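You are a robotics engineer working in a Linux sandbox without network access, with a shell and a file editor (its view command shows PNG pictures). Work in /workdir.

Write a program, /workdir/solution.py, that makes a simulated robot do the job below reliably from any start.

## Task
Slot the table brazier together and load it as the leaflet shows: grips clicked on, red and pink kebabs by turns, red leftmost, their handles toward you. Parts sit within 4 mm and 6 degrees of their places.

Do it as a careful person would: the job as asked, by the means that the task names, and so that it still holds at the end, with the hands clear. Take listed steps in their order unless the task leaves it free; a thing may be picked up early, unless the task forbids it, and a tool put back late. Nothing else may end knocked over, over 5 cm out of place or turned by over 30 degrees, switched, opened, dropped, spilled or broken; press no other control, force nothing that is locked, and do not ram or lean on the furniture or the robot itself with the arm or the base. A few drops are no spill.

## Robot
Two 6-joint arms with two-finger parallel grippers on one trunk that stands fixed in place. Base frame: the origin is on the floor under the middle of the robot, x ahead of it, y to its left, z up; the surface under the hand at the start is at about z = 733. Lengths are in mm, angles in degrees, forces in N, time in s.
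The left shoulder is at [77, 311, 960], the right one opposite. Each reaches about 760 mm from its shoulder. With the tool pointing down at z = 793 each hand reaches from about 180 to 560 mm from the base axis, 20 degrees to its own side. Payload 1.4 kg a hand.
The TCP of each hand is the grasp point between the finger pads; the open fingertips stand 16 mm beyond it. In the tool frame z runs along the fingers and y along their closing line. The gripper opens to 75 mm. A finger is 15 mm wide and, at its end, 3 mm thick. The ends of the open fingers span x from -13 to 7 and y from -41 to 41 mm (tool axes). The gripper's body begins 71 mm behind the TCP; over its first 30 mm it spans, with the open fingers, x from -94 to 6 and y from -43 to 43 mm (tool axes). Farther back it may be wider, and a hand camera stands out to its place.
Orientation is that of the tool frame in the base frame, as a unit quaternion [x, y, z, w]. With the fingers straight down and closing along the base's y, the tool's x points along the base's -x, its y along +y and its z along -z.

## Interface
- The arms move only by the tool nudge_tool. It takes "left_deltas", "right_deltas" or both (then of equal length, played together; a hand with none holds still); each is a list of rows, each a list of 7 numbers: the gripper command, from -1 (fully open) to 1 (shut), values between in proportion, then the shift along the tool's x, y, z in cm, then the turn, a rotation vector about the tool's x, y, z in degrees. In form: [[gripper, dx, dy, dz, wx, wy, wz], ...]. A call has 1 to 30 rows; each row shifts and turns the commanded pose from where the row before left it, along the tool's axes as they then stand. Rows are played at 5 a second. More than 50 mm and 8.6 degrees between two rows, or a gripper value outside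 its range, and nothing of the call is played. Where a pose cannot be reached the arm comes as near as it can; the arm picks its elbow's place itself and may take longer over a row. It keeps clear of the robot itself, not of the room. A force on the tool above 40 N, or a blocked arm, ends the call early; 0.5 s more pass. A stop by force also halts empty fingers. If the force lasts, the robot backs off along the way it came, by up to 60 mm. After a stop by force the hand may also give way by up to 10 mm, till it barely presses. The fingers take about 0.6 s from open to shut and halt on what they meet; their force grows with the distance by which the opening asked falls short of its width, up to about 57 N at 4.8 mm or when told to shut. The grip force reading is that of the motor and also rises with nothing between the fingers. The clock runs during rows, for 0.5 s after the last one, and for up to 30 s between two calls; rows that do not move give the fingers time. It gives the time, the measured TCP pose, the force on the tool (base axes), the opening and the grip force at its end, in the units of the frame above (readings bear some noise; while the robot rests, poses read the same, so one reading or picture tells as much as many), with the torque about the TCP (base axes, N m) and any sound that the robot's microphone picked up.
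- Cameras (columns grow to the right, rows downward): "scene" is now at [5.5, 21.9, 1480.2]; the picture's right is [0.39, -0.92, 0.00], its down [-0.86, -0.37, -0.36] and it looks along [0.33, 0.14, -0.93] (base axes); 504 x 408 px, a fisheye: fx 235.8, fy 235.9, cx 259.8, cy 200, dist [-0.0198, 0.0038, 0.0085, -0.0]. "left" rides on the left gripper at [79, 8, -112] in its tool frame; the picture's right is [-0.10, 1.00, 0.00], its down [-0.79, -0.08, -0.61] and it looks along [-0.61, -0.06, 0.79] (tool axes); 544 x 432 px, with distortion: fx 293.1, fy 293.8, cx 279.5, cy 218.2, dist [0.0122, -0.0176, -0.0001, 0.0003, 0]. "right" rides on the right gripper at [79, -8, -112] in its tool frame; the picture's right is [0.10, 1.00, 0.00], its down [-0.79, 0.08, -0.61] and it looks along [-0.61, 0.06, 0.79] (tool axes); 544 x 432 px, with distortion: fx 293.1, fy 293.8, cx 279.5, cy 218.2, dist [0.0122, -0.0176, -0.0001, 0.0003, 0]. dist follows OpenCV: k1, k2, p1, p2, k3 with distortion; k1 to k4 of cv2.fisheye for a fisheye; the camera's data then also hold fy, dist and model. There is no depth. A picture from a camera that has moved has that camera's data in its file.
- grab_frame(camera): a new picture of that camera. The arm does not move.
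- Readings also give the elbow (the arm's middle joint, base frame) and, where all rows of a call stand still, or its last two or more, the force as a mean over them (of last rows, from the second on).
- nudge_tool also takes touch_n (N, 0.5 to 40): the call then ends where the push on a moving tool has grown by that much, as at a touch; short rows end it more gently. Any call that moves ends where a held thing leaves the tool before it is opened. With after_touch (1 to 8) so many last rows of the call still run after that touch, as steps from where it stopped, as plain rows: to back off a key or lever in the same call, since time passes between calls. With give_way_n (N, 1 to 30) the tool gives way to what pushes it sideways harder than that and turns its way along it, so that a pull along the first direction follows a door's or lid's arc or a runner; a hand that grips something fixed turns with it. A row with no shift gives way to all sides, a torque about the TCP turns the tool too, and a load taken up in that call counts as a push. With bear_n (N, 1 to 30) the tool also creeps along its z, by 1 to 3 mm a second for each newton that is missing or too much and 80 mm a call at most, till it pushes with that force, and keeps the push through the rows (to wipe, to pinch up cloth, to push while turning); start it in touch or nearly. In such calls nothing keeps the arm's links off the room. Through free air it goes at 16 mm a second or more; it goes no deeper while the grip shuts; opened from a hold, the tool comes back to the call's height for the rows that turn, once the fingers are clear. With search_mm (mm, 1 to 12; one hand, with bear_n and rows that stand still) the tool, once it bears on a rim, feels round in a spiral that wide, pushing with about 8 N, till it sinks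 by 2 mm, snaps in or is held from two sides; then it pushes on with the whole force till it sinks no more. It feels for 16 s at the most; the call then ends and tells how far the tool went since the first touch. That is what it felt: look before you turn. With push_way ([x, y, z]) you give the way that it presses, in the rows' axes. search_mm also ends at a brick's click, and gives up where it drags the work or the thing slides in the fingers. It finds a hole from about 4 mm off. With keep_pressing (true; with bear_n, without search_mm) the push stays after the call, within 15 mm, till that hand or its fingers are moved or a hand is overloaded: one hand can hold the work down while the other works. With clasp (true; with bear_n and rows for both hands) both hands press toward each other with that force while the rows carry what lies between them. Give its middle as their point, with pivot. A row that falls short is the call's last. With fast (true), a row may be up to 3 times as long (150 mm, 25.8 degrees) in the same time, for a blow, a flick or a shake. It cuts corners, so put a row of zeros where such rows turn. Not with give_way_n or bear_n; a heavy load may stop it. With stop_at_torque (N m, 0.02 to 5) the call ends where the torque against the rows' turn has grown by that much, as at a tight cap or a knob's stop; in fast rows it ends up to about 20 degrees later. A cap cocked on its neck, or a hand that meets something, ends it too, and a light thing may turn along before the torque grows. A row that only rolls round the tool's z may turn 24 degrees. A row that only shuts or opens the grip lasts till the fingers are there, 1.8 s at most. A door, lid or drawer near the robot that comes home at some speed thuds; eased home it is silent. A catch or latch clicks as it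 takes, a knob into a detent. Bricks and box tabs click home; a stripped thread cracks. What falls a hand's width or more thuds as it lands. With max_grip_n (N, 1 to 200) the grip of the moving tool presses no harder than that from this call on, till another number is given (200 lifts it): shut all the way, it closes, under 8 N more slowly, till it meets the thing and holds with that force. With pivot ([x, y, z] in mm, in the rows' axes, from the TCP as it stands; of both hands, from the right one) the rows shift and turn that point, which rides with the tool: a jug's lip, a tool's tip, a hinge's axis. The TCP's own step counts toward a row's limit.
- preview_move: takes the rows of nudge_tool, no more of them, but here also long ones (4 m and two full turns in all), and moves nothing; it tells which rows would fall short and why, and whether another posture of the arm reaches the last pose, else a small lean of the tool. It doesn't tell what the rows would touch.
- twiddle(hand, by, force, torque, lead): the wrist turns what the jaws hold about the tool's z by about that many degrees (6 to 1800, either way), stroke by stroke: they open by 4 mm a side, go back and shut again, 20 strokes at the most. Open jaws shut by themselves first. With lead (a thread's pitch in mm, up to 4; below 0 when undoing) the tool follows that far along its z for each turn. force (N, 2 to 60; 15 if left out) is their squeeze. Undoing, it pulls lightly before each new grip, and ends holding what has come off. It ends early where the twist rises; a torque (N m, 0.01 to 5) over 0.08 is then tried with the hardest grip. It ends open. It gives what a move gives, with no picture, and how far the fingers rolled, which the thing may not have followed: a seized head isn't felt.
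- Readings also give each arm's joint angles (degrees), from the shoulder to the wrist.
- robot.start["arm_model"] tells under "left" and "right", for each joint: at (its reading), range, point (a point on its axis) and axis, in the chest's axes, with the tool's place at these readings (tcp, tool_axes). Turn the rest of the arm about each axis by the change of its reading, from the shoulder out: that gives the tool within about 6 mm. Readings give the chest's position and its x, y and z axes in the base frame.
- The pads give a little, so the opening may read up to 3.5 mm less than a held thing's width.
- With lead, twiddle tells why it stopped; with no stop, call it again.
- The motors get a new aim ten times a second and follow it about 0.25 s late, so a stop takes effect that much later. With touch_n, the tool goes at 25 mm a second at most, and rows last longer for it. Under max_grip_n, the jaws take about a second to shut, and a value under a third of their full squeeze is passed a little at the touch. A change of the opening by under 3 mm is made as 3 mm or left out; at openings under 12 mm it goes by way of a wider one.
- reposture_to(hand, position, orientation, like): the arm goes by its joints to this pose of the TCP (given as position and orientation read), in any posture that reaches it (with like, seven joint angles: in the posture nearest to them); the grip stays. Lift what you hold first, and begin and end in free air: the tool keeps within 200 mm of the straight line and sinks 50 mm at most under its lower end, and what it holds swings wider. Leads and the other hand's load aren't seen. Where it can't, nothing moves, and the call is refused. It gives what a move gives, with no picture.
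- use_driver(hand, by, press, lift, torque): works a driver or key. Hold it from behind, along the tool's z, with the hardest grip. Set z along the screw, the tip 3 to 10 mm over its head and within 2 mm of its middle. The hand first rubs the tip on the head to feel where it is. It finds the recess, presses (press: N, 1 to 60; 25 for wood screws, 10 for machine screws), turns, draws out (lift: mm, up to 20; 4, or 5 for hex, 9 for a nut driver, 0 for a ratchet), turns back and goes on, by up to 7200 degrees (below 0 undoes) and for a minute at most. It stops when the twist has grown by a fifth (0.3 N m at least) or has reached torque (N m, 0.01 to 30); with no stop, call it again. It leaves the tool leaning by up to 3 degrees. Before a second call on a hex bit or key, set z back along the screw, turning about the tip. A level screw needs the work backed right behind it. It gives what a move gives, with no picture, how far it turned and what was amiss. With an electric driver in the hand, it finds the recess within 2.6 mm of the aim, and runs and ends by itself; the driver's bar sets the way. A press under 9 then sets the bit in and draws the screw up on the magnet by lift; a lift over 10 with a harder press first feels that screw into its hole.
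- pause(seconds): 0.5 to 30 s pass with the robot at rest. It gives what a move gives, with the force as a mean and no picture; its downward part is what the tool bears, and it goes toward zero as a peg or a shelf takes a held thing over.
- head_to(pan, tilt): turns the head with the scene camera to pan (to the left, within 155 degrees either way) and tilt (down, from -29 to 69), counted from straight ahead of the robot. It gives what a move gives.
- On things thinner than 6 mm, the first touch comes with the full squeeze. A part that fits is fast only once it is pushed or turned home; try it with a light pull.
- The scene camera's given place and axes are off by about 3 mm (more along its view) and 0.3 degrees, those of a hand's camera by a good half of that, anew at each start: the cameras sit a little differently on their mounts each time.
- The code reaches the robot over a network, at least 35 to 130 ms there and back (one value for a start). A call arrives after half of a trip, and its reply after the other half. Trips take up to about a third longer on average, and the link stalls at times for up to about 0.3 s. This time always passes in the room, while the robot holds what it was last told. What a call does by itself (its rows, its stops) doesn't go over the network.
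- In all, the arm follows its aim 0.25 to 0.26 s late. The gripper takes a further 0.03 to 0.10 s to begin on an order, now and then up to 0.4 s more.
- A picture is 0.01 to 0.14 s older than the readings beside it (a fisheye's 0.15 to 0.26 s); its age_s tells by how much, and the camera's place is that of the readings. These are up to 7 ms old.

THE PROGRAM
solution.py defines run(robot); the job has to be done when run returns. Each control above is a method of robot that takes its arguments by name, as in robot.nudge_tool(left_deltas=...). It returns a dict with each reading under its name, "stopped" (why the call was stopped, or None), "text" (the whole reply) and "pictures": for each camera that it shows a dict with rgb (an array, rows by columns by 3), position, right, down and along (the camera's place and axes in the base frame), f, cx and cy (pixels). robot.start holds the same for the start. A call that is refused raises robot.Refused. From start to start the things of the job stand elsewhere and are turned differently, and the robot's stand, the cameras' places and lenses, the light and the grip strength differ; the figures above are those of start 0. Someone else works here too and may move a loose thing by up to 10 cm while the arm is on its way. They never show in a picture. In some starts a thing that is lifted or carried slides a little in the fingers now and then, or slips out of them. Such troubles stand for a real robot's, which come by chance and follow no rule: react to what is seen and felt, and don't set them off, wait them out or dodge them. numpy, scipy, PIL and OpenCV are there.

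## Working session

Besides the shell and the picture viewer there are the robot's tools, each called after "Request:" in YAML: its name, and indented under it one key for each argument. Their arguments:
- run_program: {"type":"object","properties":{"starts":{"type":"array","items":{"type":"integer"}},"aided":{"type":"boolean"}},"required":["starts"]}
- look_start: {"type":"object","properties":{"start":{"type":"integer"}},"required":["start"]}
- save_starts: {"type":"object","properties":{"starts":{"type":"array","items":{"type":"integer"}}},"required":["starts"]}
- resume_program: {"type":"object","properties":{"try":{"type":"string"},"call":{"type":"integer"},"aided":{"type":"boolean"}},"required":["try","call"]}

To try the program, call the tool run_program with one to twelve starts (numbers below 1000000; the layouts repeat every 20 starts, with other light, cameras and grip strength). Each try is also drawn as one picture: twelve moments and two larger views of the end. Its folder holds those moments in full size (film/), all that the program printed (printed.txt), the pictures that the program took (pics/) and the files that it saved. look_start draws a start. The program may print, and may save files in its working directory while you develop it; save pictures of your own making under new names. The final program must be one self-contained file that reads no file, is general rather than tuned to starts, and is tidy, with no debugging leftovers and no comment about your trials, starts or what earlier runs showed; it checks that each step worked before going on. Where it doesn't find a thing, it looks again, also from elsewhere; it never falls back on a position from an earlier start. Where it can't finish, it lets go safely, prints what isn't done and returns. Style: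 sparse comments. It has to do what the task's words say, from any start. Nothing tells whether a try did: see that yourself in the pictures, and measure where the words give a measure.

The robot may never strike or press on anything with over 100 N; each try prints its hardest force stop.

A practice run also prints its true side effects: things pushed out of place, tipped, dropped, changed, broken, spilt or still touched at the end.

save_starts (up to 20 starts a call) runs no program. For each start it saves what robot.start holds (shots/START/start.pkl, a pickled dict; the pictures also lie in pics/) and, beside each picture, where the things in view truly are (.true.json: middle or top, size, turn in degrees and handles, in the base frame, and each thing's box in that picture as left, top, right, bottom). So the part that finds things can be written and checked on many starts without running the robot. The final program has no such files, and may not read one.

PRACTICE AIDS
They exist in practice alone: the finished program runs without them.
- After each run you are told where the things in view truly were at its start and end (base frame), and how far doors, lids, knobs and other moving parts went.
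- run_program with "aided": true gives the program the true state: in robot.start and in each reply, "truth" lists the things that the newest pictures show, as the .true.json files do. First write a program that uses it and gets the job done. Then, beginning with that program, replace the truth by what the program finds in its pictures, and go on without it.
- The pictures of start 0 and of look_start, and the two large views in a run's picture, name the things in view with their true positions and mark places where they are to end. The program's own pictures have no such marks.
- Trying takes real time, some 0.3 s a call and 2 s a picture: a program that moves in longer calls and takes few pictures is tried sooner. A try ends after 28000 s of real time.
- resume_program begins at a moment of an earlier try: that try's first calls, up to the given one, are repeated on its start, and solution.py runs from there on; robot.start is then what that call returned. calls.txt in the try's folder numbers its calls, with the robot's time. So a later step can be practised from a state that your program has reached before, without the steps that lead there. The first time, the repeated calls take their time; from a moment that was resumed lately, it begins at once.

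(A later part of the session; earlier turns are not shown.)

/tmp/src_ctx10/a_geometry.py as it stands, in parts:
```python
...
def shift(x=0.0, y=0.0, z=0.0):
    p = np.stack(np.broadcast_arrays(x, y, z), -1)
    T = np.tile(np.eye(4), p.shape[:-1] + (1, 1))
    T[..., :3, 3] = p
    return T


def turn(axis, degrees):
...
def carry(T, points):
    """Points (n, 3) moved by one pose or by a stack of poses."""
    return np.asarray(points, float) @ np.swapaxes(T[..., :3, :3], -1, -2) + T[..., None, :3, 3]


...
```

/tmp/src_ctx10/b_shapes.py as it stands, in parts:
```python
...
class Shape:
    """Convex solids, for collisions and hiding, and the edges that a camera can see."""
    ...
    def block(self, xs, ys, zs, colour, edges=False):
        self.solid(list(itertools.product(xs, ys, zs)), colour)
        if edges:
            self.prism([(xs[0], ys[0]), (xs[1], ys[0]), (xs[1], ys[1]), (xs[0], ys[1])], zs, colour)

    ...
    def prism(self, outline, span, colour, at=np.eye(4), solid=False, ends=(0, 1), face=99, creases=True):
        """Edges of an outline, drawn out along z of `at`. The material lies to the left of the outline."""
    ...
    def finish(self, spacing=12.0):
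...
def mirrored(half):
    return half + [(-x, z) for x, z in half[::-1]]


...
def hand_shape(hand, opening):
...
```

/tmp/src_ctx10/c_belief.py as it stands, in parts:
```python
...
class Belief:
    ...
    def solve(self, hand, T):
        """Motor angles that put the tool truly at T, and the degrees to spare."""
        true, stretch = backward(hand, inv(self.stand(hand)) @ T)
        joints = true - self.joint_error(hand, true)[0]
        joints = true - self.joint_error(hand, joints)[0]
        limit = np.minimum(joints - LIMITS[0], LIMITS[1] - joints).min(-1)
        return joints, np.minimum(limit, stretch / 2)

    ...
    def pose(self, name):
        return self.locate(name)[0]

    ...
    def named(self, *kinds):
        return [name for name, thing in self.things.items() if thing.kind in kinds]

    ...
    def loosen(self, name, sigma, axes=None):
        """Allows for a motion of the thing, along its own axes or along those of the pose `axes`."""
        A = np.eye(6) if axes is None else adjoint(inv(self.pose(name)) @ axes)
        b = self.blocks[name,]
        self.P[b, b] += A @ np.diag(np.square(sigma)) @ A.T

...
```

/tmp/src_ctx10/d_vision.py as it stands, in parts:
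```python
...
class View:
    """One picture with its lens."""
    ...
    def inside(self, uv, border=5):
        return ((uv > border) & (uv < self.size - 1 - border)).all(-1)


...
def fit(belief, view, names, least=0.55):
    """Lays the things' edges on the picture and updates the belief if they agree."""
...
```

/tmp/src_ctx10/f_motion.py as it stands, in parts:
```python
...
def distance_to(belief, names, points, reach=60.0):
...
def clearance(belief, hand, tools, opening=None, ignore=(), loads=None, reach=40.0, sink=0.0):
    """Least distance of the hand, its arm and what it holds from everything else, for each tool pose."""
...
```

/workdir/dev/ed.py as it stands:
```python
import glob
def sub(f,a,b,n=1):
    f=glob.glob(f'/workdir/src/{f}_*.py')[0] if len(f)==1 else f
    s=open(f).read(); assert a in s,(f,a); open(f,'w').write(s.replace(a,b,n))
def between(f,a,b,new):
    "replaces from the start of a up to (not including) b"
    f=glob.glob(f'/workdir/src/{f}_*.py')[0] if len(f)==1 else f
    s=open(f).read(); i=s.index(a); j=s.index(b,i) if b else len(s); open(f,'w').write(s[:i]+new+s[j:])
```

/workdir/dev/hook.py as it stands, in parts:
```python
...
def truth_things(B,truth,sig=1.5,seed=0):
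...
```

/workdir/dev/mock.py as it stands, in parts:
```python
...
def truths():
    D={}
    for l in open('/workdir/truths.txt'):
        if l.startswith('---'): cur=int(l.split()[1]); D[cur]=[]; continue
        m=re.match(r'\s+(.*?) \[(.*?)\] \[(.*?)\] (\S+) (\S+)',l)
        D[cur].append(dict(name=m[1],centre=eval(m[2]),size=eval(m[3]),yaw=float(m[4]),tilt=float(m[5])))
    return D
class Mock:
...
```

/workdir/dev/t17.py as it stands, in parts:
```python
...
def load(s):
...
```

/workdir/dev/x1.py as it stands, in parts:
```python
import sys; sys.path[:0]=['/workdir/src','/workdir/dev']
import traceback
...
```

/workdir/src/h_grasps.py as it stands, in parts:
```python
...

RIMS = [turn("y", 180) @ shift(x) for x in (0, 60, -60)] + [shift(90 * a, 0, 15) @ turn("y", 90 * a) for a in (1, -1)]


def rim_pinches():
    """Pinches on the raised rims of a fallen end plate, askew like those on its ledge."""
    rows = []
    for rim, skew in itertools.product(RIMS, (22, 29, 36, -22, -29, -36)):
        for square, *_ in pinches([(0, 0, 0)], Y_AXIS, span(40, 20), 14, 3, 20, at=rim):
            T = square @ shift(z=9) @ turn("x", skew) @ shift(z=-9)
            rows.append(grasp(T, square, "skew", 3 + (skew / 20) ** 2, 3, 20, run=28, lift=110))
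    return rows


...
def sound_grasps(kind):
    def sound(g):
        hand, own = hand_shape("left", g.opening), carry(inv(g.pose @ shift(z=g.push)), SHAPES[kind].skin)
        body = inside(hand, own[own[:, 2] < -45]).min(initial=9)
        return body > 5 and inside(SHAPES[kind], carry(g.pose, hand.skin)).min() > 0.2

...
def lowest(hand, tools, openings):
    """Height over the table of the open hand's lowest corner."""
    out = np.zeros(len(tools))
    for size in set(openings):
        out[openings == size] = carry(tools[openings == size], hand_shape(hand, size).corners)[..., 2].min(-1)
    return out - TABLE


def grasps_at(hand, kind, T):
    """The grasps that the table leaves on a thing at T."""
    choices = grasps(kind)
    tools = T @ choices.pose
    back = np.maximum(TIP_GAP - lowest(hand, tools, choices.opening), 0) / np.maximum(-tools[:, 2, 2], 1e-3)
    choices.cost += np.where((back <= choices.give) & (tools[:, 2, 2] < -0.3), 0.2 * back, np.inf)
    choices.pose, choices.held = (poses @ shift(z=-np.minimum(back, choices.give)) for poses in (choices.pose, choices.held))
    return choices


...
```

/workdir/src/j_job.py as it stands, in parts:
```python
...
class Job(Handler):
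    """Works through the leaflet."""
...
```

View /workdir/v/o.png

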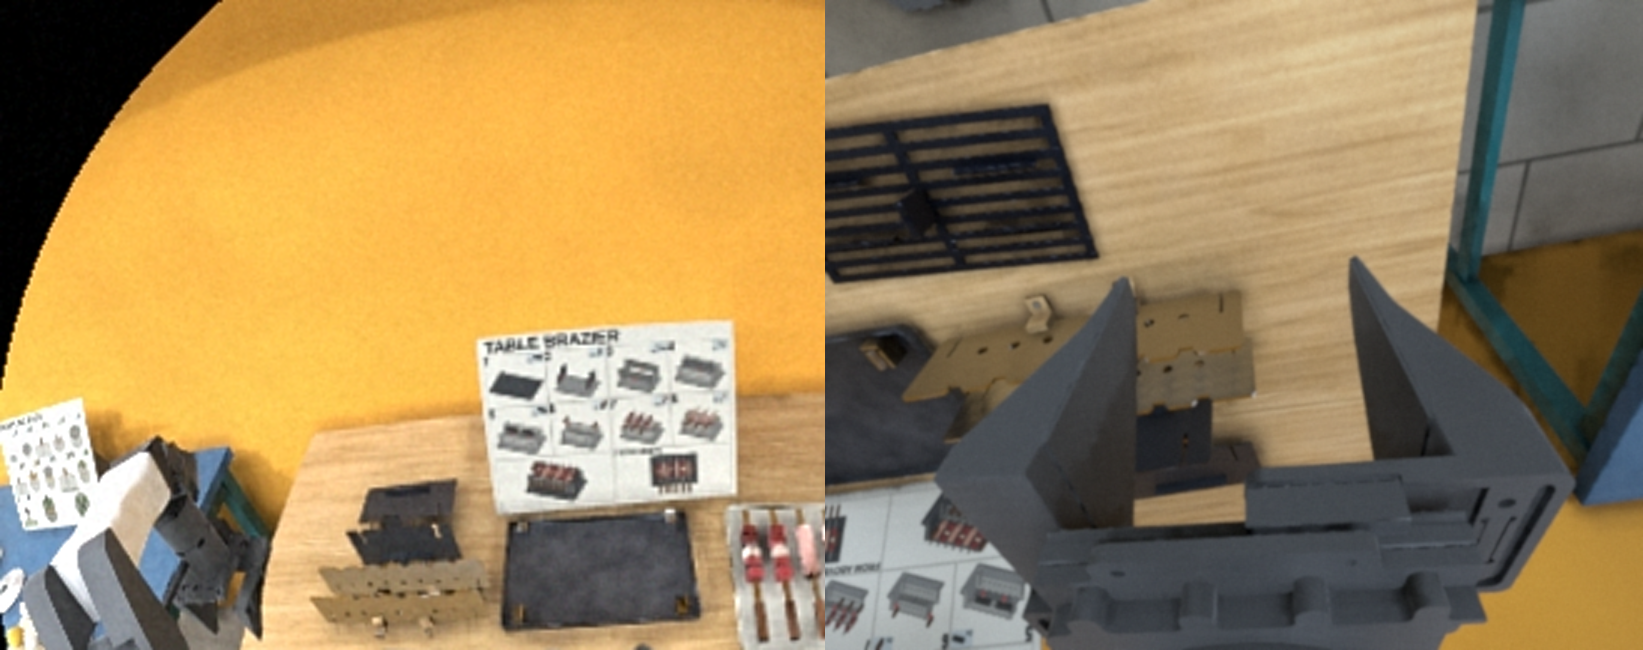

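```bash
cd /workdir; grep -h -A9 -E "choose.*side_plate.*(-153|175\. +0\. +42)" runs/0[23]*/dev.log runs/04*/dev.log | cut -c1-150; cd dev; cat > /tmp/e2.py <<'EOF'
import sys; sys.path.insert(0,'/workdir/dev')
from ed import *
sub('h','''RIMS = [turn("y", 180) @ shift(x) for x in (0, 60, -60)] + [shift(90 * a, 0, 15) @ turn("y", 90 * a) for a in (1, -1)]
''','''RIMS = [shift(x, 0, z) @ turn("y", angle) for x, z, angle in (
    (0, 0, 180), (60, 0, 180), (-60, 0, 180), (90, 15, 90), (-90, 15, -90), (0, TAB_TOP, 0))]
''')
EOF
python3 /tmp/e2.py; python3 t34.py | tail -20
```

```text
    choose ('left', 'side_plate2') flat [   2.7    0.    60.3   -0.  -153.    -0. ] 4.1
  [139] L G:140/62/1.3 S2*:46/79/1.8
    at grasp [-0.  -0.6  1.3]
    closed 2.7 [-0.4 -0.5  1.1  0.1 -0.3 -0.2]
  [144] L G:139/65/3.2 S2*:37/91/0.9
    in hand 2.7 [-0.9  0.1  0.8 -0.3 -0.2 -0. ]
[([447.0, 52.0, 808.0], 96.0, 0), ([497.0, 379.0, 819.0], -90.0, 0)]
CHECKPOINT 144 side_plate t=225
    put side_plate2 left ('side_plate', 1) [3.3 inf]
  [147] L G:29/49/0.9 S1:61/67/2.5 Q1:15/80/1.0 S2*:37/82/1.1 B*:9/84/0.4
--
    choose ('left', 'side_plate2') flat [ -2.7   0.   60.3 175.    0.   42. ] 4.5
  [308] L G:100/50/2.2 S2*:48/84/1.8
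    at grasp [-0.8  0.4  0.3]
    closed 2.9 [ 0.  -1.7  0.4  0.6 -0.1 -0. ]
  [313] L G:103/50/3.4 S2*:36/88/1.1
    in hand 2.9 [-0.4  0.1  0.2 -0.4 -0.1 -0.1]
CHECKPOINT 313 S1 clock 498 B:5/1 G:4/0 S1:4/1 S2:5/1 r1:4/0 r2:5/0 r3:5/0 p1:6/0 p2:6/0 p3:5/0 Q2:3/0 g1:5/1/179 g2:4/0/0 E2:4/0/0 E1:4/1/0 Q1:4/0 t=
    put side_plate2 left ('side_plate', 1) [inf  3.]
  [315] L G:37/50/1.8 S1:61/93/2.7 Q2:15/95/0.7 S2*:36/88/0.4 B*:9/92/0.4
    blind [ 1.4 -0.2 74.3 -0.2 -0.1 -0.1]
0 stand edge 2.6/t30 rim 5.2/t29/s22  | lie ledge 3.4/t31/s5 
1 stand flat 1.4/t0 edge 2.0/t20 rim 4.8/t22/s22  | lie ledge 3.7/t24/s10 rim 12.1/t71/s22 
2 stand flat 0.4/t0 edge 1.9/t10 rim 4.7/t22/s22  | lie ledge 3.6/t30/s5 rim 6.9/t61/s22 
3 stand flat 0.9/t20 edge 2.2/t20 rim 4.9/t22/s22  | lie rim 6.8/t60/s22 
4 stand flat 0.5/t10 edge 1.9/t10 rim 4.8/t22/s22  | lie ledge 4.4/t29/s20 rim 8.1/t64/s29 
5 stand flat 1.2/t10 edge 2.0/t20 rim 4.8/t22/s22  | lie ledge 4.3/t28/s15 rim 9.5/t60/s36 
6 stand flat 0.5/t10 edge 1.9/t10 rim 4.8/t22/s22  | lie ledge 4.5/t16/s10 rim 7.9/t46/s36 
7 stand flat 0.6/t20 edge 2.0/t20 rim 4.8/t22/s22  | stand flat 1.2/t20 edge 2.3/t30 rim 5.1/t29/s22 
8 stand flat 1.2/t10 edge 2.0/t20 rim 4.8/t22/s22  | lie ledge 4.2/t28/s15 
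9 stand flat 1.0/t10 edge 2.1/t20 rim 4.8/t22/s22  | lie ledge 5.2/t47/s5 
10 stand flat 0.5/t10 edge 1.9/t10 rim 4.8/t22/s22  | stand flat 1.5/t40 rim 9.9/t45/s22 
11 stand flat 0.9/t20 edge 2.2/t20 rim 4.9/t22/s22  | lie ledge 8.0/t46/s35 
12 stand flat 0.4/t0 edge 1.9/t10 rim 4.7/t22/s22  | lie ledge 5.4/t16/s25 rim 7.5/t52/s29 
13 stand flat 0.4/t10 edge 1.9/t10 rim 4.7/t22/s22  | lie ledge 5.7/t48/s10 rim 7.9/t64/s29 
14 stand flat 0.9/t20 edge 2.2/t20 rim 4.9/t22/s22  | stand edge 2.6/t30 rim 5.2/t29/s22 
15 stand flat 1.0/t10 edge 2.1/t20 rim 4.8/t22/s22  | lie ledge 5.4/t34/s25 rim 12.5/t60/s36 
16 lie ledge 4.8/t27/s20 rim 9.1/t70/s22  | lie ledge 6.1/t18/s30 rim 9.1/t42/s36 
17 lie ledge 2.5/t6/s5 rim 8.3/t55/s36  | lie ledge 6.1/t32/s20 rim 11.2/t67/s29 
18 stand edge 2.4/t30 rim 5.1/t22/s22  | lie 
19 stand flat 1.0/t10 edge 2.1/t20 rim 4.8/t22/s22  | lie ledge 6.3/t39/s30 
```

```bash
cd /workdir/dev; cat > /tmp/e3.py <<'EOF'
import sys; sys.path.insert(0,'/workdir/dev')
from ed import *
sub('h','''        body = inside(hand, own[own[:, 2] < -45]).min(initial=9)
        return body > 5 and''','''        body = inside(hand, own[own[:, 2] < -67]).min(initial=9)
        return body > 1 and''')
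sub('h','''    choices.cost += np.where((back''','''    choices.cost[(choices.style == "skew") & (T[2, 2] > 0.9)] = np.inf
    choices.cost += np.where((back''')
EOF
python3 /tmp/e3.py; python3 t34.py | head -9; cat > t35.py <<'EOF'
from mock import *
from j_job import *
D=truths()
s=int(sys.argv[1])
R=Job(Mock(s)); B=R.belief; truth_things(B,D[s])
for h in HANDS: B.joints[h]=PARKED[h]
n=[n for n in B.named('end_plate') if B.pose(n)[2,2]<.9][0]; T=B.pose(n)
for m in B.named('end_plate'):
    if m!=n: B.things.pop(m)
print(T)
G=grasps_at('left','end_plate',T); G=G[G.run>20]; h='left'
tools=T@G.pose; lifted=shift(z=G.lift)@tools
sp=np.minimum(B.solve(h,tools)[1],B.solve(h,lifted)[1])
for k in np.argsort(-sp)[:14]:
    pts=carry(np.array([tools[k],lifted[k],tools[k]@shift(z=-28)]),hand_shape(h,G.opening[k]).skin)
    d={m:distance_to(B,[m],pts).min().round(1) for m in B.things if m!=n}
    print(k,sp[k].round(1),G.cost[k].round(1),G.pose[k][:3,3],tools[k][:3,2]*10,B.solve(h,tools[k])[0].round(),'low',lowest(h,tools[k:k+1],G.opening[k:k+1]),{n:float(v) for n,v in d.items() if v<9},clearance(B,h,np.array([tools[k],lifted[k]]),G.opening[k],(n,OTHER[h]),{},12,12))
EOF
python3 t35.py 18
```

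```text
base {'flat': 80} {'flat': 64}
end_plate {'flat': 96, 'edge': 18, 'skew': 780} {'flat': 90, 'edge': 18, 'skew': 660}
side_plate {'flat': 78} {'flat': 52}
grate {'flat': 18} {'flat': 18}
briquette {'edge': 156} {'edge': 156}
grip {'flat': 18, 'ends': 28, 'width': 12} {'flat': 18, 'ends': 28, 'width': 12}
red_kebab {'flat': 52} {'flat': 44}
pink_kebab {'edge': 156} {'edge': 129}
[-54, -45, -36, -27, -18, -9, 0, 9, 18, 27]
[[  0.    0.1  -1.  779. ]
 [ -1.    0.   -0.  360.2]
 [  0.    1.    0.1 745.4]
 [  0.    0.    0.    1. ]]
278 44.8 4.2 [ -0.5   3.4 126.3] [ 8.3 -2.9 -4.8] [ 17.  65.  -4. -28. -32. -73.] low [11.8] {'side_plate1': 4.5, 'side_plate2': -1.0, 'rack': -4.699999809265137} [-12.  12.]
288 43.4 5.1 [ -0.3   4.4 125.8] [ 7.7 -2.7 -5.8] [ 17.  64.  -9. -15. -29. -70.] low [12.] {'side_plate2': -0.5, 'rack': -4.099999904632568} [-4.1 12. ]
253 42.4 5.1 [  0.3   4.4 125.8] [ 7.5  3.3 -5.8] [ -5.  62.  -3. -21.  23.  76.] low [12.] {'side_plate2': -1.2999999523162842, 'rack': -3.9000000953674316} [-3.9 12. ]
263 40.1 6.2 [  0.1   5.3 125.3] [ 6.7  3.  -6.8] [-4. 61. -9. -7. 20. 73.] low [12.3] {'side_plate2': 3.700000047683716, 'rack': -3.4000000953674316} [-3.4 12. ]
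243 39.7 4.2 [  0.5   3.4 126.3] [ 8.1  3.5 -4.8] [ -5.  63.   1. -34.  25.  78.] low [11.8] {'side_plate2': -1.2000000476837158, 'rack': -4.5} [-10.2  12. ]
297 34.5 6.2 [  0.    5.3 125.3] [ 7.3  0.3 -6.8] [ 11.  57.  -1. -14.  -7. -83.] low [12.5] {'side_plate2': -1.5, 'rack': -2.9000000953674316} [-2.9 12. ]
287 33.8 5.1 [  0.    4.4 125.9] [ 8.1  0.3 -5.9] [ 12.  58.   5. -28.  -8. -84.] low [12.1] {'side_plate2': -1.2000000476837158, 'rack': -3.5999999046325684} [-6.5 12. ]
277 32.9 4.2 [  0.    3.4 126.3] [ 8.7  0.3 -4.8] [ 12.  60.   9. -41.  -9. -85.] low [12.] {'side_plate1': 4.199999809265137, 'side_plate2': -1.5, 'rack': -4.199999809265137} [-20.6  12. ]
298 32.8 6.2 [ -0.1   5.3 125.3] [ 6.9 -2.5 -6.8] [ 16.  64. -15.  -1. -26. -67.] low [12.3] {'side_plate2': 2.9000000953674316, 'rack': -3.4000000953674316} [-3.4 12. ]
244 31.5 4.2 [  0.9   3.4 126. ] [ 6.4  6.2 -4.6] [ -9.  71. -19. -13.  45.  64.] low [11.8] {'side_plate2': 3.5, 'rack': -6.099999904632568} [-7. 12.]
262 28.7 6.2 [  0.    5.3 125.3] [ 7.3  0.3 -6.8] [  1.  56.   1. -16.   1.  89.] low [12.5] {'side_plate2': -1.2000000476837158, 'rack': -1.5} [-1.5 12. ]
252 28.6 5.1 [  0.    4.4 125.9] [ 8.1  0.3 -5.9] [  1.  57.   7. -30.   1.  89.] low [12.1] {'side_plate2': -1.5, 'rack': -1.600000023841858} [-3.2 12. ]
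242 28.5 4.2 [  0.    3.4 126.3] [ 8.7  0.3 -4.8] [  1.  60.  11. -43.   1.  89.] low [12.] {'side_plate1': 4.199999809265137, 'side_plate2': -1.5, 'rack': -1.600000023841858} [-17.6  12. ]
254 25.2 5.1 [  0.6   4.4 125.7] [ 5.9  5.8 -5.6] [ -8.  71. -25.   2.  41.  59.] low [11.9] {'rack': -5.099999904632568} [-5.1 12. ]
```

```bash
cd /workdir/dev; cat > /tmp/e2.py <<'EOF'
import sys; sys.path.insert(0,'/workdir/dev')
from ed import *
sub('h','''(90, 15, 90), (-90, 15, -90), (0, TAB_TOP, 0))]
''','''(90, 15, 90), (-90, 15, -90), (0, TAB_TOP, 0),
    (32, 95, 0), (-32, 95, 0), (46, 95, 0), (-46, 95, 0), (79, 95, 0), (-79, 95, 0))]
''')
EOF
python3 /tmp/e2.py; sed -i 's/np.argsort(-sp)\[:14\]/np.argsort(-np.where(sp>2.5,np.array([clearance(B,h,np.array([t,t@shift(z=-28)]),20,(n,"right"),{},12,12).min() for t in tools]),-99))[:14]/' t35.py; python3 t35.py 18;  python3 t34.py | tail -20
```

```text
[[  0.    0.1  -1.  779. ]
 [ -1.    0.   -0.  360.2]
 [  0.    1.    0.1 745.4]
 [  0.    0.    0.    1. ]]
516 5.8 6.2 [-79.1   5.3  95.3] [ 6.9 -2.5 -6.8] [ 23.  79. -47.  19. -30. -61.] low [8.6] {} [12. 12.]
515 27.2 6.2 [-79.    5.3  95.3] [ 7.3  0.3 -6.8] [ 19.  67. -21.  -3. -13. -78.] low [8.8] {} [12. 12.]
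419 31.8 6.2 [-46.    5.3  95.3] [ 7.3  0.3 -6.8] [ 16.  65. -17.  -6. -10. -80.] low [8.8] {} [12. 12.]
488 22.6 6.2 [-79.    5.3  95.3] [ 7.3  0.3 -6.8] [ 10.  63. -12.  -9.  -6.  95.] low [8.8] {} [ 9.4 12. ]
507 37.8 5.1 [-79.    4.4  95.9] [ 8.1  0.3 -5.9] [ 20.  66. -13. -17. -14. -79.] low [8.5] {'side_plate2': 5.199999809265137} [ 5.2 12. ]
413 36.6 5.1 [-46.    4.4  95.9] [ 8.1  0.3 -5.9] [ 16.  65. -10. -19. -12. -81.] low [8.5] {'side_plate2': 4.599999904632568} [ 4.6 12. ]
508 15.9 5.1 [-79.3   4.4  95.8] [ 7.7 -2.7 -5.8] [ 24.  76. -36.   3. -34. -64.] low [8.3] {'side_plate2': 5.099999904632568} [ 4.6 12. ]
414 22.2 5.1 [-46.3   4.4  95.8] [ 7.7 -2.7 -5.8] [ 21.  73. -28.  -2. -32. -67.] low [8.3] {'side_plate2': 6.300000190734863} [ 4.5 12. ]
480 23.2 5.1 [-79.    4.4  95.9] [ 8.1  0.3 -5.9] [ 10.  63.  -5. -23.  -7.  95.] low [8.5] {'side_plate2': 7.699999809265137, 'rack': 4.0} [ 4. 12.]
440 17.8 6.2 [79.1  5.3 95.3] [ 6.7  3.  -6.8] [-12.  71. -31.   7.  26.  67.] low [8.6] {'rack': 3.799999952316284} [ 3.8 12. ]
432 28.1 5.1 [79.3  4.4 95.8] [ 7.5  3.3 -5.8] [-13.  70. -22.  -7.  29.  70.] low [8.3] {'rack': 3.700000047683716} [ 3.7 12. ]
385 14.6 6.2 [46.1  5.3 95.3] [ 6.7  3.  -6.8] [   0.   61.   -8.   -9.   17. -103.] low [8.6] {'side_plate2': 3.799999952316284, 'rack': 5.0} [ 3.5 12. ]
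348 24.6 5.1 [-32.3   4.4  95.8] [ 7.7 -2.7 -5.8] [ 19.  72. -26.  -4. -31. -68.] low [8.3] {'side_plate2': 6.699999809265137, 'rack': 3.299999952316284} [ 3.3 12. ]
310 15.2 6.2 [31.9  5.3 95.3] [ 6.9 -2.5 -6.8] [  3.  61.  -8.  -9. -17. 103.] low [8.6] {'side_plate2': 6.699999809265137, 'rack': 3.200000047683716} [ 3.2 12. ]
0 stand edge 2.6/t30  | lie ledge 3.4/t31/s5 
1 stand flat 1.4/t0 edge 2.0/t20  | lie ledge 3.7/t24/s10 rim 12.1/t71/s22 
2 stand flat 0.4/t0 edge 1.9/t10  | lie ledge 3.6/t30/s5 rim 6.9/t61/s22 
3 stand flat 0.9/t20 edge 2.2/t20  | lie rim 6.8/t60/s22 
4 stand flat 0.5/t10 edge 1.9/t10  | lie ledge 4.4/t29/s20 rim 8.1/t64/s29 
5 stand flat 1.2/t10 edge 2.0/t20  | lie ledge 4.3/t28/s15 rim 9.5/t60/s36 
6 stand flat 0.5/t10 edge 1.9/t10  | lie ledge 4.5/t16/s10 rim 7.9/t46/s36 
7 stand flat 0.6/t20 edge 2.0/t20  | stand flat 1.2/t20 edge 2.3/t30 
8 stand flat 1.2/t10 edge 2.0/t20  | lie ledge 4.2/t28/s15 
9 stand flat 1.0/t10 edge 2.1/t20  | lie ledge 5.2/t47/s5 
10 stand flat 0.5/t10 edge 1.9/t10  | stand flat 1.5/t40 
11 stand flat 0.9/t20 edge 2.2/t20  | lie ledge 8.0/t46/s35 
12 stand flat 0.4/t0 edge 1.9/t10  | lie ledge 5.4/t16/s25 rim 7.5/t52/s29 
13 stand flat 0.4/t10 edge 1.9/t10  | lie ledge 5.7/t48/s10 rim 7.9/t64/s29 
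14 stand flat 0.9/t20 edge 2.2/t20  | stand edge 2.6/t30 
15 stand flat 1.0/t10 edge 2.1/t20  | lie ledge 5.4/t34/s25 rim 12.5/t60/s36 
16 lie ledge 4.8/t27/s20 rim 9.1/t70/s22  | lie ledge 6.1/t18/s30 rim 9.1/t42/s36 
17 lie ledge 2.5/t6/s5 rim 8.3/t55/s36  | lie ledge 6.1/t32/s20 rim 11.2/t67/s29 
18 stand edge 2.4/t30  | lie rim 7.9/t47/s36 
19 stand flat 1.0/t10 edge 2.1/t20  | lie ledge 6.3/t39/s30 
```

```bash
cd /workdir/dev; cat > /tmp/e2.py <<'EOF'
import sys; sys.path.insert(0,'/workdir/dev')
from ed import *
sub('h','''(32, 95, 0), (-32, 95, 0), (46''','''(46''')
sub('h','''3 + (skew / 20) ** 2, 3, 20, run=28, lift=110))''','''cost, 3, 20, run=28, lift=110))''')
sub('h','''            T = square @ shift(z=9) @ turn("x", skew) @ shift(z=-9)
''','''            T = square @ shift(z=9) @ turn("x", skew) @ shift(z=-9)
            cost = 2.5 + (skew / 20) ** 2 + abs(rim[0, 3]) / 60
''')
EOF
python3 /tmp/e2.py; cat ../src/d_vision.py; cat show.py
```

```text
from c_belief import *  # DEV


# ---------------------------------------------------------------- vision

TO_RGB = np.array([[1, 1, 1], [2 / 3, -1 / 3, -1 / 3], [1 / 3, 1 / 3, -2 / 3]])
TO_COLOUR = np.linalg.inv(TO_RGB)
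# Brightness, hue and saturation, weighted so that shadows count for little.
METRIC = np.array([[0.8, 0, 0], [0, 4.5, 0.8], [0, -2.25, 1.6]])
TO_FEATURE = (TO_COLOUR @ METRIC).astype(np.float32)


def sample(image, uv):
    flat = np.asarray(uv, np.float32).reshape(-1, 2)
    maps = np.pad(flat, ((0, -len(flat) % 1024), (0, 0))).reshape(-1, 1024, 2)
    out = cv2.remap(image, maps, None, cv2.INTER_LINEAR, borderMode=cv2.BORDER_REPLICATE)
    return out.reshape(-1, *image.shape[2:])[:len(flat)].reshape(uv.shape[:-1] + image.shape[2:])


class View:
    """One picture with its lens."""

    def __init__(self, camera, picture):
        self.camera, self.key = camera, (camera, "mount")
        self.rgb = np.ascontiguousarray(picture["rgb"], np.float32)
        self.log = np.log(self.rgb + 8)
        self.features = self.log @ TO_FEATURE
        self.size = np.array(self.rgb.shape[1::-1])
        self.focal = np.array([picture["f"], picture.get("fy", picture["f"])], float)
        self.centre = np.array([picture["cx"], picture["cy"]], float)
        self.dist = np.r_[picture.get("dist", []), np.zeros(5)]
        self.fisheye = "fish" in str(picture.get("model"))

    def project(self, X):
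        """Pixels of points given in the camera's frame."""
        k = self.dist
        if self.fisheye:
            r = np.maximum(norm(X[..., :2]), 1e-6)
            t = np.minimum(np.arctan2(r, X[..., 2]), 1.5)
            xy = X[..., :2] * (t * (1 + k[0] * t ** 2 + k[1] * t ** 4 + k[2] * t ** 6 + k[3] * t ** 8) / r)[..., None]
        else:
            x, y = np.moveaxis(np.clip(X[..., :2] / np.maximum(X[..., 2:], 1e-3), -50, 50), -1, 0)
            r = np.minimum(x * x + y * y, 2)
            f = 1 + k[0] * r + k[1] * r ** 2 + k[4] * r ** 3
            xy = np.stack([x * f + 2 * k[2] * x * y + k[3] * (r + 2 * x * x),
                           y * f + 2 * k[3] * x * y + k[2] * (r + 2 * y * y)], -1)
        return xy * self.focal + self.centre

    def inside(self, uv, border=5):
        return ((uv > border) & (uv < self.size - 1 - border)).all(-1)


def cast(belief, camera, eye, points, skip=(), grow=1.5):
    """For rays from the eye through the points: where each enters and leaves each solid (1 is the point)."""
    names = [n for n in list(belief.things) + list(HANDS) if n not in skip]
    S = belief.solids(names)
    pad = np.repeat(np.where(np.isin(S.owners, HANDS), grow, -0.3), S.counts)
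    room = (pad - S.planes @ np.r_[eye, 1]).astype(np.float32)
    slope = (points - eye).astype(np.float32) @ S.planes[:, :3].T.astype(np.float32)
    t = room / np.where(np.abs(slope) < 1e-6, np.float32(1e-6), slope)
    enter = np.maximum.reduceat(np.where(slope <= -1e-6, t, np.float32(-1e6)), S.starts, 1)
    leave = np.minimum.reduceat(np.where(slope > -1e-6, t, np.float32(1e6)), S.starts, 1)
    hit = (enter < leave) & (leave > 0)
    if camera in HANDS:
        hit[:, np.flatnonzero(S.owners == camera)[belief.shape(camera).body:]] = False
    return np.where(hit, enter, np.inf), leave, S


def behind_arms(belief, camera, eye, points):
    balls = np.vstack([arm_spheres(hand, belief.pose(hand)) for hand in HANDS if hand != camera]) - eye
    rays = unit(points - eye)
    along = np.clip(rays @ balls.T, 0, norm(points - eye)[:, None])
    return (norm(along[..., None] * rays[:, None] - balls) < np.resize(ARM_RADII, len(balls))).any(1)


def visible_edges(belief, view, names):
    """Points on the things' edges that the camera should see, with the contrast expected across each."""
    if not names:
        return None
    C = belief.pose(view.key)
    eye, rows = C[:3, 3], []
    for k, name in enumerate(names):
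        T, s = belief.pose(name), belief.shape(name).samples
        X = carry(T, s[:, :3])
        along, n1, n2 = (s[:, i:i + 3] @ T[:3, :3].T for i in (3, 6, 9))
        ray, scale = unit(eye - X), view.focal[0] / norm(eye - X)
        f1, f2 = (n1 * ray).sum(1), (n2 * ray).sum(1)
        crease = (f1 > 0) & (f2 > 0)
        keep = np.where(crease, np.minimum(f1 * s[:, 12], f2 * s[:, 13]) * scale > 3, np.maximum(f1, f2) > 0)
        keep &= view.inside(view.project(carry(inv(C), X))) & (np.abs((along * ray).sum(1)) < 0.97)
        rows.append(np.c_[s, X, along, n1 + n2, scale, crease, np.full(len(s), k)][keep])
    rows = np.vstack(rows)
    if not len(rows):
        return None
    X, owner = rows[:, 17:20], rows[:, 28].astype(int)
    enter, leave, S = cast(belief, view.camera, eye, X)
    depth = norm(X - eye)[:, None]
    own = S.owners == np.array(names)[owner][:, None]
    ahead = (enter - 1) * depth < -1.0
    blocking = ahead & ~(own & (((1 - leave) * depth < 1) & ((leave - enter) * depth < 8)
                                | np.isin(S.owners, HANDS)))
    behind = np.where(ahead | (own & ((enter - 1) * depth < 5)), np.inf, enter)
    to_table = (TABLE - eye[2]) / np.minimum(X[:, 2] - eye[2], -1e-6)
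    foot = eye + (X - eye) * to_table[:, None]
    ground = np.where((np.abs(foot[:, 0] - 530) < 320) & (np.abs(foot[:, 1]) < 650), WOOD, ANY)
    backdrop = np.where(behind.min(1) < to_table, S.colours[behind.argmin(1)], ground)
    colour = rows[:, 15].astype(int)
    contrast = (COLOURS[backdrop] - COLOURS[colour]) @ METRIC
    contrast[(rows[:, 27] > 0) | (backdrop == ANY) | (colour == ANY) | (norm(contrast) < 0.4)] = 0
    keep = ~blocking.any(1) & ~behind_arms(belief, view.camera, eye, X)
    if not keep.any():
        return None
    rows, X, owner = rows[keep], X[keep], owner[keep]
    uv = view.project(carry(inv(C), X))
    tangent = view.project(carry(inv(C), X + rows[:, 20:23])) - uv
    across = unit(tangent)[:, ::-1] * (1, -1)
    across *= np.where(((view.project(carry(inv(C), X + rows[:, 23:26])) - uv) * across).sum(1) < 0, -1, 1)[:, None]
    pixels = norm(tangent) * rows[:, 14]
    line = np.unique(owner * 10000 + rows[:, 16], return_inverse=True)[1]
    length = np.bincount(line, pixels)[line]
    count = pixels / length * np.minimum(length / 10, np.sqrt(length / 10))
    return SimpleNamespace(names=names, owner=owner, local=rows[:, :3], across=across, contrast=contrast[keep],
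                           count=count, sigma=np.hypot(0.4, rows[:, 16] % 1 * 10 * rows[:, 26]), line=rows[:, 16], uv=uv)


def linearise(belief, view, E, basis):
    """Pixels of the edge points, and their derivatives along the columns of a basis of the state."""
    C, camera = belief.locate(view.key)
    uv, D = np.zeros((len(E.owner), 2)), np.zeros((len(E.owner), 2, basis.shape[1]))
    for k, name in enumerate(E.names):
        mine = E.owner == k
        if mine.any():
            T, G = belief.locate(name)
            X = carry(inv(C) @ T, E.local[mine])
            twist = adjoint(inv(C)) @ (G - camera) @ basis
            uv[mine] = view.project(X)
            lens = np.stack([view.project(X + 0.1 * e) - uv[mine] for e in np.eye(3)], -1) * 10
            D[mine] = lens @ (twist[:3] + DEG * np.cross(twist[3:].T, X[:, None]).transpose(0, 2, 1))
    return uv, D


def rough_matches(view, E, uv, D):
    """Annealed random search for steps that lay the edges on the picture's; the best few that differ."""
    rng = np.random.default_rng(0)
    _, reach, axes = np.linalg.svd(D.reshape(-1, D.shape[2]) / np.sqrt(len(uv)), full_matrices=False)
    if reach[0] < 1.0:
        return np.zeros((1, D.shape[2]))
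    axes, reach = axes[reach > 0.5][:8], reach[reach > 0.5][:8]
    weight = E.count * np.where(norm(E.contrast) > 0, 1, 0.6)
    pick = np.searchsorted(np.cumsum(weight), (np.arange(200) + 0.5) * weight.sum() / 200)
    pick, times = np.unique(pick, return_counts=True)
    weight = times / 200 * min(weight.sum(), 40) * 1.5
    move = (D[pick] @ axes.T).astype(np.float32).reshape(-1, len(axes))
    signed, way = norm(E.contrast[pick]) > 0, (unit(E.contrast[pick]) / 0.35).astype(np.float32)
    scale = float(np.clip(reach[0] / 3, 1.3, 7))
    z = rng.normal(size=(int(np.clip(60 * np.prod(1 + reach / scale), 400, 9000)), len(axes))) * 1.25
    z[0] = 0
    while True:
        soft = cv2.GaussianBlur(view.features, (0, 0), scale * 0.55)
        at = uv[pick].astype(np.float32) + (z.astype(np.float32) @ move.T).reshape(len(z), -1, 2)
        off = (E.across[pick] * scale).astype(np.float32)
        step = sample(soft, at + off) - sample(soft, at - off)
        fit = np.tanh(np.where(signed, np.einsum("pnc,nc->pn", step, way),
                               np.sqrt(np.einsum("pnc,pnc->pn", step, step)) / 0.35))
        z = z[np.argsort(0.35 * (z ** 2).sum(1) - fit @ weight)]
        best = []
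        while len(z) and len(best) < 30:
            best.append(z[0])
            z = z[norm((z - z[0]) * reach) > (2.0 if scale == 1 else 0.8 * scale)]
        if scale == 1:
            return np.array(best[:4]) @ axes
        scale = max(scale / 1.45, 1)
        z = np.repeat(best, 8 + 120 // np.arange(2, len(best) + 2), 0)
        z = np.vstack([best, z + rng.normal(size=z.shape) * np.minimum(scale / reach / 2, 0.6)])


def find_peaks(view, E, uv):
    """Offsets and strengths of the picture's edges across each model edge."""
    t = np.arange(-6, 6.01, 0.5)
    along = E.across[:, ::-1] * (1, -1)
    at = uv[:, None] + t[:, None] * E.across[:, None]
    profile = sum(sample(view.rgb, at + s * along[:, None]) for s in (-1.5, -0.5, 0.5, 1.5)) / 4
    slope = (profile[:, 3:] - profile[:, :-3]) / (profile.mean(1, keepdims=True) + 12) @ TO_FEATURE
    signed = (norm(E.contrast) > 0)[:, None]
    r = np.where(signed, (slope * unit(E.contrast)[:, None]).sum(2), norm(slope))
    a, b, c = r[:, :-2], r[:, 1:-1], r[:, 2:]
    offset = t[1:-4] + 0.75 + 0.25 * (a - c) / np.minimum(a - 2 * b + c, -1e-6)
    strength = np.clip((b - np.where(signed, 0.04, 0.07)) / np.maximum(0.15, 0.7 * b.max(1, keepdims=True)), 0, 1)
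    peak = (b > a) & (b >= c)
    return np.where(peak, offset, 99), np.where(peak, strength, 0)


def refine(belief, view, E, start, basis, z):
    """Robust least squares from one rough match."""
    for widths in ((1.8, 1.5, 1.3), (1.3, 1.1, 1.0), (1.0, 0.9, 0.9)):
        belief.x = start + basis @ z
        if widths[0] > 1.5:
            E = visible_edges(belief, view, E.names) or E
        uv, D = linearise(belief, view, E, basis)
        J = np.einsum("nk,nkr->nr", E.across, D)
        offset, strength = find_peaks(view, E, uv)
        origin, index = z, np.arange(len(uv))
        for width in widths:
            miss = offset - (J @ (z - origin))[:, None]
            match = strength / (1 + (miss / (width * E.sigma[:, None] / 0.6)) ** 2) ** 2
            best = match.argmax(1)
            weight = match[index, best] * E.count / E.sigma ** 2
            information = np.eye(len(z)) + (J.T * weight) @ J
            z = np.linalg.solve(information, (J.T * weight) @ (offset[index, best] + J @ origin))
    agree = (np.minimum(2 * strength, 1) * (np.abs(miss) < 2 * E.sigma[:, None])).max(1)
    share = E.count * np.where(norm(E.contrast) > 0, 1, 0.5)
    close = (agree + match[index, best]) @ share / share.sum() / 2
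    return SimpleNamespace(z=z, spread=np.linalg.inv(information), seen=E.count.sum(), close=close,
                           quality=agree @ share / share.sum())


def fit(belief, view, names, least=0.55):
    """Lays the things' edges on the picture and updates the belief if they agree."""
    E = visible_edges(belief, view, names)
    if E is None or E.count.sum() < 3:
        return SimpleNamespace(ok=False, moved=False, seen=0.0, quality=0.0, step=0.0)
    H = np.vstack([belief.relative(name, view.key)[1] for name in names])
    variance, axes = np.linalg.eigh(H @ belief.P @ H.T)
    basis = belief.P @ H.T @ (axes[:, variance > 1e-6] / np.sqrt(variance[variance > 1e-6]))
    start, seen = belief.x.copy(), E.count.sum()
    modes = [refine(belief, view, E, start, basis, z) for z in rough_matches(view, E, *linearise(belief, view, E, basis))]
    score = np.array([min(10 + 1.5 * seen, 70) * m.close * min(m.seen / seen, 1) ** 0.3 - m.z @ m.z / 2 for m in modes])
    best, odds = modes[score.argmax()], np.exp(score - score.max())
    best.step, best.moved = norm(best.z), False
    best.ok = best.quality > least and best.step < 6.5
    belief.x = start + basis @ best.z * best.ok
    if best.ok:
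        doubt = sum(p * np.outer(m.z - best.z, m.z - best.z) for p, m in zip(odds / odds.sum(), modes))
        belief.P -= basis @ (np.eye(len(best.z)) - best.spread - doubt) @ basis.T
    return best


def track(belief, view, name, slack=None):
    """Fits a thing where it is believed to be and, if that agrees badly, with more freedom."""
    before = belief.x.copy(), belief.P.copy()
    tight = fit(belief, view, [name])
    if slack is None or tight.seen < 8 or tight.quality > 0.78:
        return tight
    after = belief.x, belief.P
    belief.x, belief.P = before
    belief.loosen(name, *slack)
    loose = fit(belief, view, [name])
    if loose.ok and loose.quality > tight.quality + 0.1 and loose.seen > 0.6 * tight.seen:
        loose.moved = True
        return loose
    belief.x, belief.P = after
    return tight
# show.py RUN n1 n2 ... [-s scale] [-c cols] [-b (prior)] [-r raw]
from draw import *
import pickle,sys,glob
a=sys.argv[1:]; opt=lambda k,d:(type(d)(a.pop(a.index(k)+1)),a.remove(k))[0] if k in a else d
sc=opt('-s',1.0); cols=opt('-c',3); crop=opt('-x',''); flags=[x for x in a if x[0]=='-']; a=[x for x in a if x[0]!='-']
run=sorted(glob.glob(f'/workdir/runs/*{a[0]}*'))[-1]; ims=[]
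for n in a[1:]:
    c,p,b0,B,txt=pickle.load(open(f'{run}/obs/{n}.pk','rb'))
    if '-b' in flags: B=pickle.loads(b0)
    if '-r' in flags: B.things={'x':SimpleNamespace(kind='grip',parent=None,local=np.eye(4))}; B.renew(('x',),[1]*6)
    ims.append(overlay(B,View(c,p),list(B.things),scale=sc,text=f'{n} {txt}',crop=[int(x) for x in crop.split(',')] if crop else None))
sheet(ims,min(cols,len(ims)),'/workdir/v/o.png')
```

```bash
cd /workdir/dev; cat > t36.py <<'EOF'
from hook import *
from j_job import *
import glob,re,copy
def make(L=113.2,W=58,bar=3.0,edge=55,t=4,inner=105.3,mid=4,ry=22.5,rw=2,rx0=36,rx1=96,rh=12,fin=2.5,fw=14,fh=32,rails=0):
    s = Shape()
    s.prism(mirrored([(L, -W), (L, W)]), (0, t), DARK, face=7)
    bars = np.linspace(-edge, edge, 9)
    for y in bars:
        s.block((-L, L), (y - bar, y + bar), (0, t), DARK)
    for xs in ((-L,-inner), (-mid,mid), (inner,L)):
        s.block(xs, (-W, W), (0, t), DARK)
    for a in (1, -1):
        x0, x1 = sorted((a * mid, a * inner))
        for y0, y1 in zip(bars[:-1] + bar, bars[1:] - bar):
            s.prism([(x0, y0), (x0, y1), (x1, y1), (x1, y0)], (0, t), DARK, face=7)
        for y in (-ry, ry):
            s.block(sorted((a * rx0, a * rx1)), (y - rw, y + rw), (t, rh), DARK,edges=rails>0)
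    s.block((-fin, fin), (-fw, fw), (t, fh), DARK, edges=True)
    return s.finish(20)
obs=[]
for d in sorted(glob.glob('/workdir/runs/04*')+glob.glob('/workdir/runs/03[0-9]*')):
    if not os.path.exists(d+'/dev.log'): continue
    c=[int(m[1]) for l in open(d+'/dev.log') if (m:=re.match(r'  \[(\d+)\] [LR] .*G\*?:(\d+)/',l)) and int(m[2])>90]
    for n in c[::max(1,len(c)//4)][:4]:
        if os.path.exists(f'{d}/obs/{n}.pk'):
            cam,p,b0,B,txt=pickle.load(open(f'{d}/obs/{n}.pk','rb'))
            if B.things['grate'].parent is None: obs.append((d[-11:],n,View(cam,p),B))
print(len(obs))
def score(par,verbose=False,obs=obs):
    SHAPES['grate']=make(**par); out=[]
    for d,n,v,B in obs:
        B=copy.deepcopy(B); B.loosen('grate',[1,1,1,.3,.3,.5]); f=fit(B,v,['grate']); out.append((f.quality,getattr(f,'close',0),f.seen))
    out=np.array(out)
    if verbose: print((out[:,0]*100).round())
    return out.mean(0)
if __name__=='__main__':
    old=dict(L=114.5,W=59,bar=3.5,edge=55.5,inner=106.5,ry=24,rx0=37,rx1=99,fin=3)
    print(score(old,1)*100); print(score({},1)*100)
    for k,vs in dict(L=(112.5,114),W=(57.3,58.7),bar=(2.5,3.5),edge=(54.5,55.5),t=(3,5),inner=(104.5,106.2),mid=(3,5),ry=(21,24),rh=(9,16),rw=(1,3),fin=(2,3),fh=(30,34),fw=(13,15)).items():
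        print(k,[(v,(score({k:v})*100)[:2].round(1).tolist()) for v in vs],flush=True)
EOF
timeout 560 python3 t36.py
```

```text
17
[87. 88. 83. 67. 91. 71. 54. 52. 68. 78. 52. 57. 56. 66. 70. 63. 86.]
[   70.     58.2 14221. ]
[92. 93. 84. 87. 90. 90. 75. 83. 90. 84. 75. 74. 73. 82. 85. 82. 88.]
[   83.9    70.6 14431.9]
L [(112.5, [84.6, 71.0]), (114, [82.8, 69.4])]
W [(57.3, [82.1, 69.4]), (58.7, [82.6, 69.2])]
bar [(2.5, [78.7, 66.1]), (3.5, [69.7, 57.0])]
edge [(54.5, [82.8, 68.1]), (55.5, [83.5, 70.5])]
t [(3, [85.6, 74.1]), (5, [77.6, 63.6])]
inner [(104.5, [82.7, 69.5]), (106.2, [85.3, 71.7])]
mid [(3, [83.5, 70.3]), (5, [82.1, 68.9])]
ry [(21, [84.0, 70.7]), (24, [83.6, 70.4])]
rh [(9, [84.0, 70.6]), (16, [84.1, 70.8])]
rw [(1, [83.7, 70.4]), (3, [84.2, 70.9])]
fin [(2, [84.3, 71.0]), (3, [83.5, 70.3])]
fh [(30, [83.8, 70.6]), (34, [83.7, 70.5])]
fw [(13, [84.1, 70.8]), (15, [83.6, 70.4])]
```

```bash
cd /workdir/dev; grep -i -m3 grate ../truths.txt; cat > t37.py <<'EOF'
from t36 import *
par=dict(L=112.7,W=58,bar=3.0,edge=55.2,t=3,inner=106.2,mid=3.5,ry=22.5,rw=2,rh=12,fin=2,fw=13,fh=31)
step=dict(L=.4,W=.3,bar=.2,edge=.3,t=.5,inner=.5,mid=.5,fin=.5,fw=1,fh=1.5,rh=4,rw=1,ry=1.5)
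best=score(par)[1]; print(best)
for rep in range(2):
    for k,d in step.items():
        for sgn in (1,-1):
            moved=False
            while True:
                q=dict(par); q[k]=round(par[k]+sgn*d,2); s=score(q)[1]
                if s>best+.001: best,par,moved=s,q,True
                else: break
            if moved: break
    print(par,score(par,1),flush=True)
print(score(dict(par,rails=1),1))
EOF
timeout 560 python3 t37.py
```

```text
   coal grate [313.0, 433.0, 749.0] [229.0, 118.0, 32.0] 81.0 0 [733.0, 765.0] 
   coal grate [350.0, 221.0, 749.0] [229.0, 118.0, 32.0] -89.0 0 [733.0, 765.0] 
   coal grate [290.0, 341.0, 749.0] [229.0, 118.0, 32.0] 95.0 0 [733.0, 765.0] 
17
0.7418412394678072
[95. 96. 88. 93. 93. 97. 76. 92. 93. 85. 81. 70. 70. 94. 95. 94. 87.]
{'L': 113.1, 'W': 58.3, 'bar': 3.0, 'edge': 55.2, 't': 3, 'inner': 106.2, 'mid': 3.5, 'ry': 22.5, 'rw': 5, 'rh': 12, 'fin': 2, 'fw': 13, 'fh': 31} [  0.9   0.8 135.8]
[96. 96. 88. 93. 93. 96. 77. 91. 92. 84. 81. 70. 70. 93. 94. 94. 87.]
{'L': 113.5, 'W': 58.3, 'bar': 3.0, 'edge': 55.2, 't': 3, 'inner': 106.2, 'mid': 3.5, 'ry': 22.5, 'rw': 5, 'rh': 12, 'fin': 2, 'fw': 13, 'fh': 31} [  0.9   0.8 136.1]
[87. 82. 82. 84. 89. 86. 68. 84. 81. 74. 71. 61. 61. 79. 86. 82. 81.]
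[  0.8   0.7 170.9]
```

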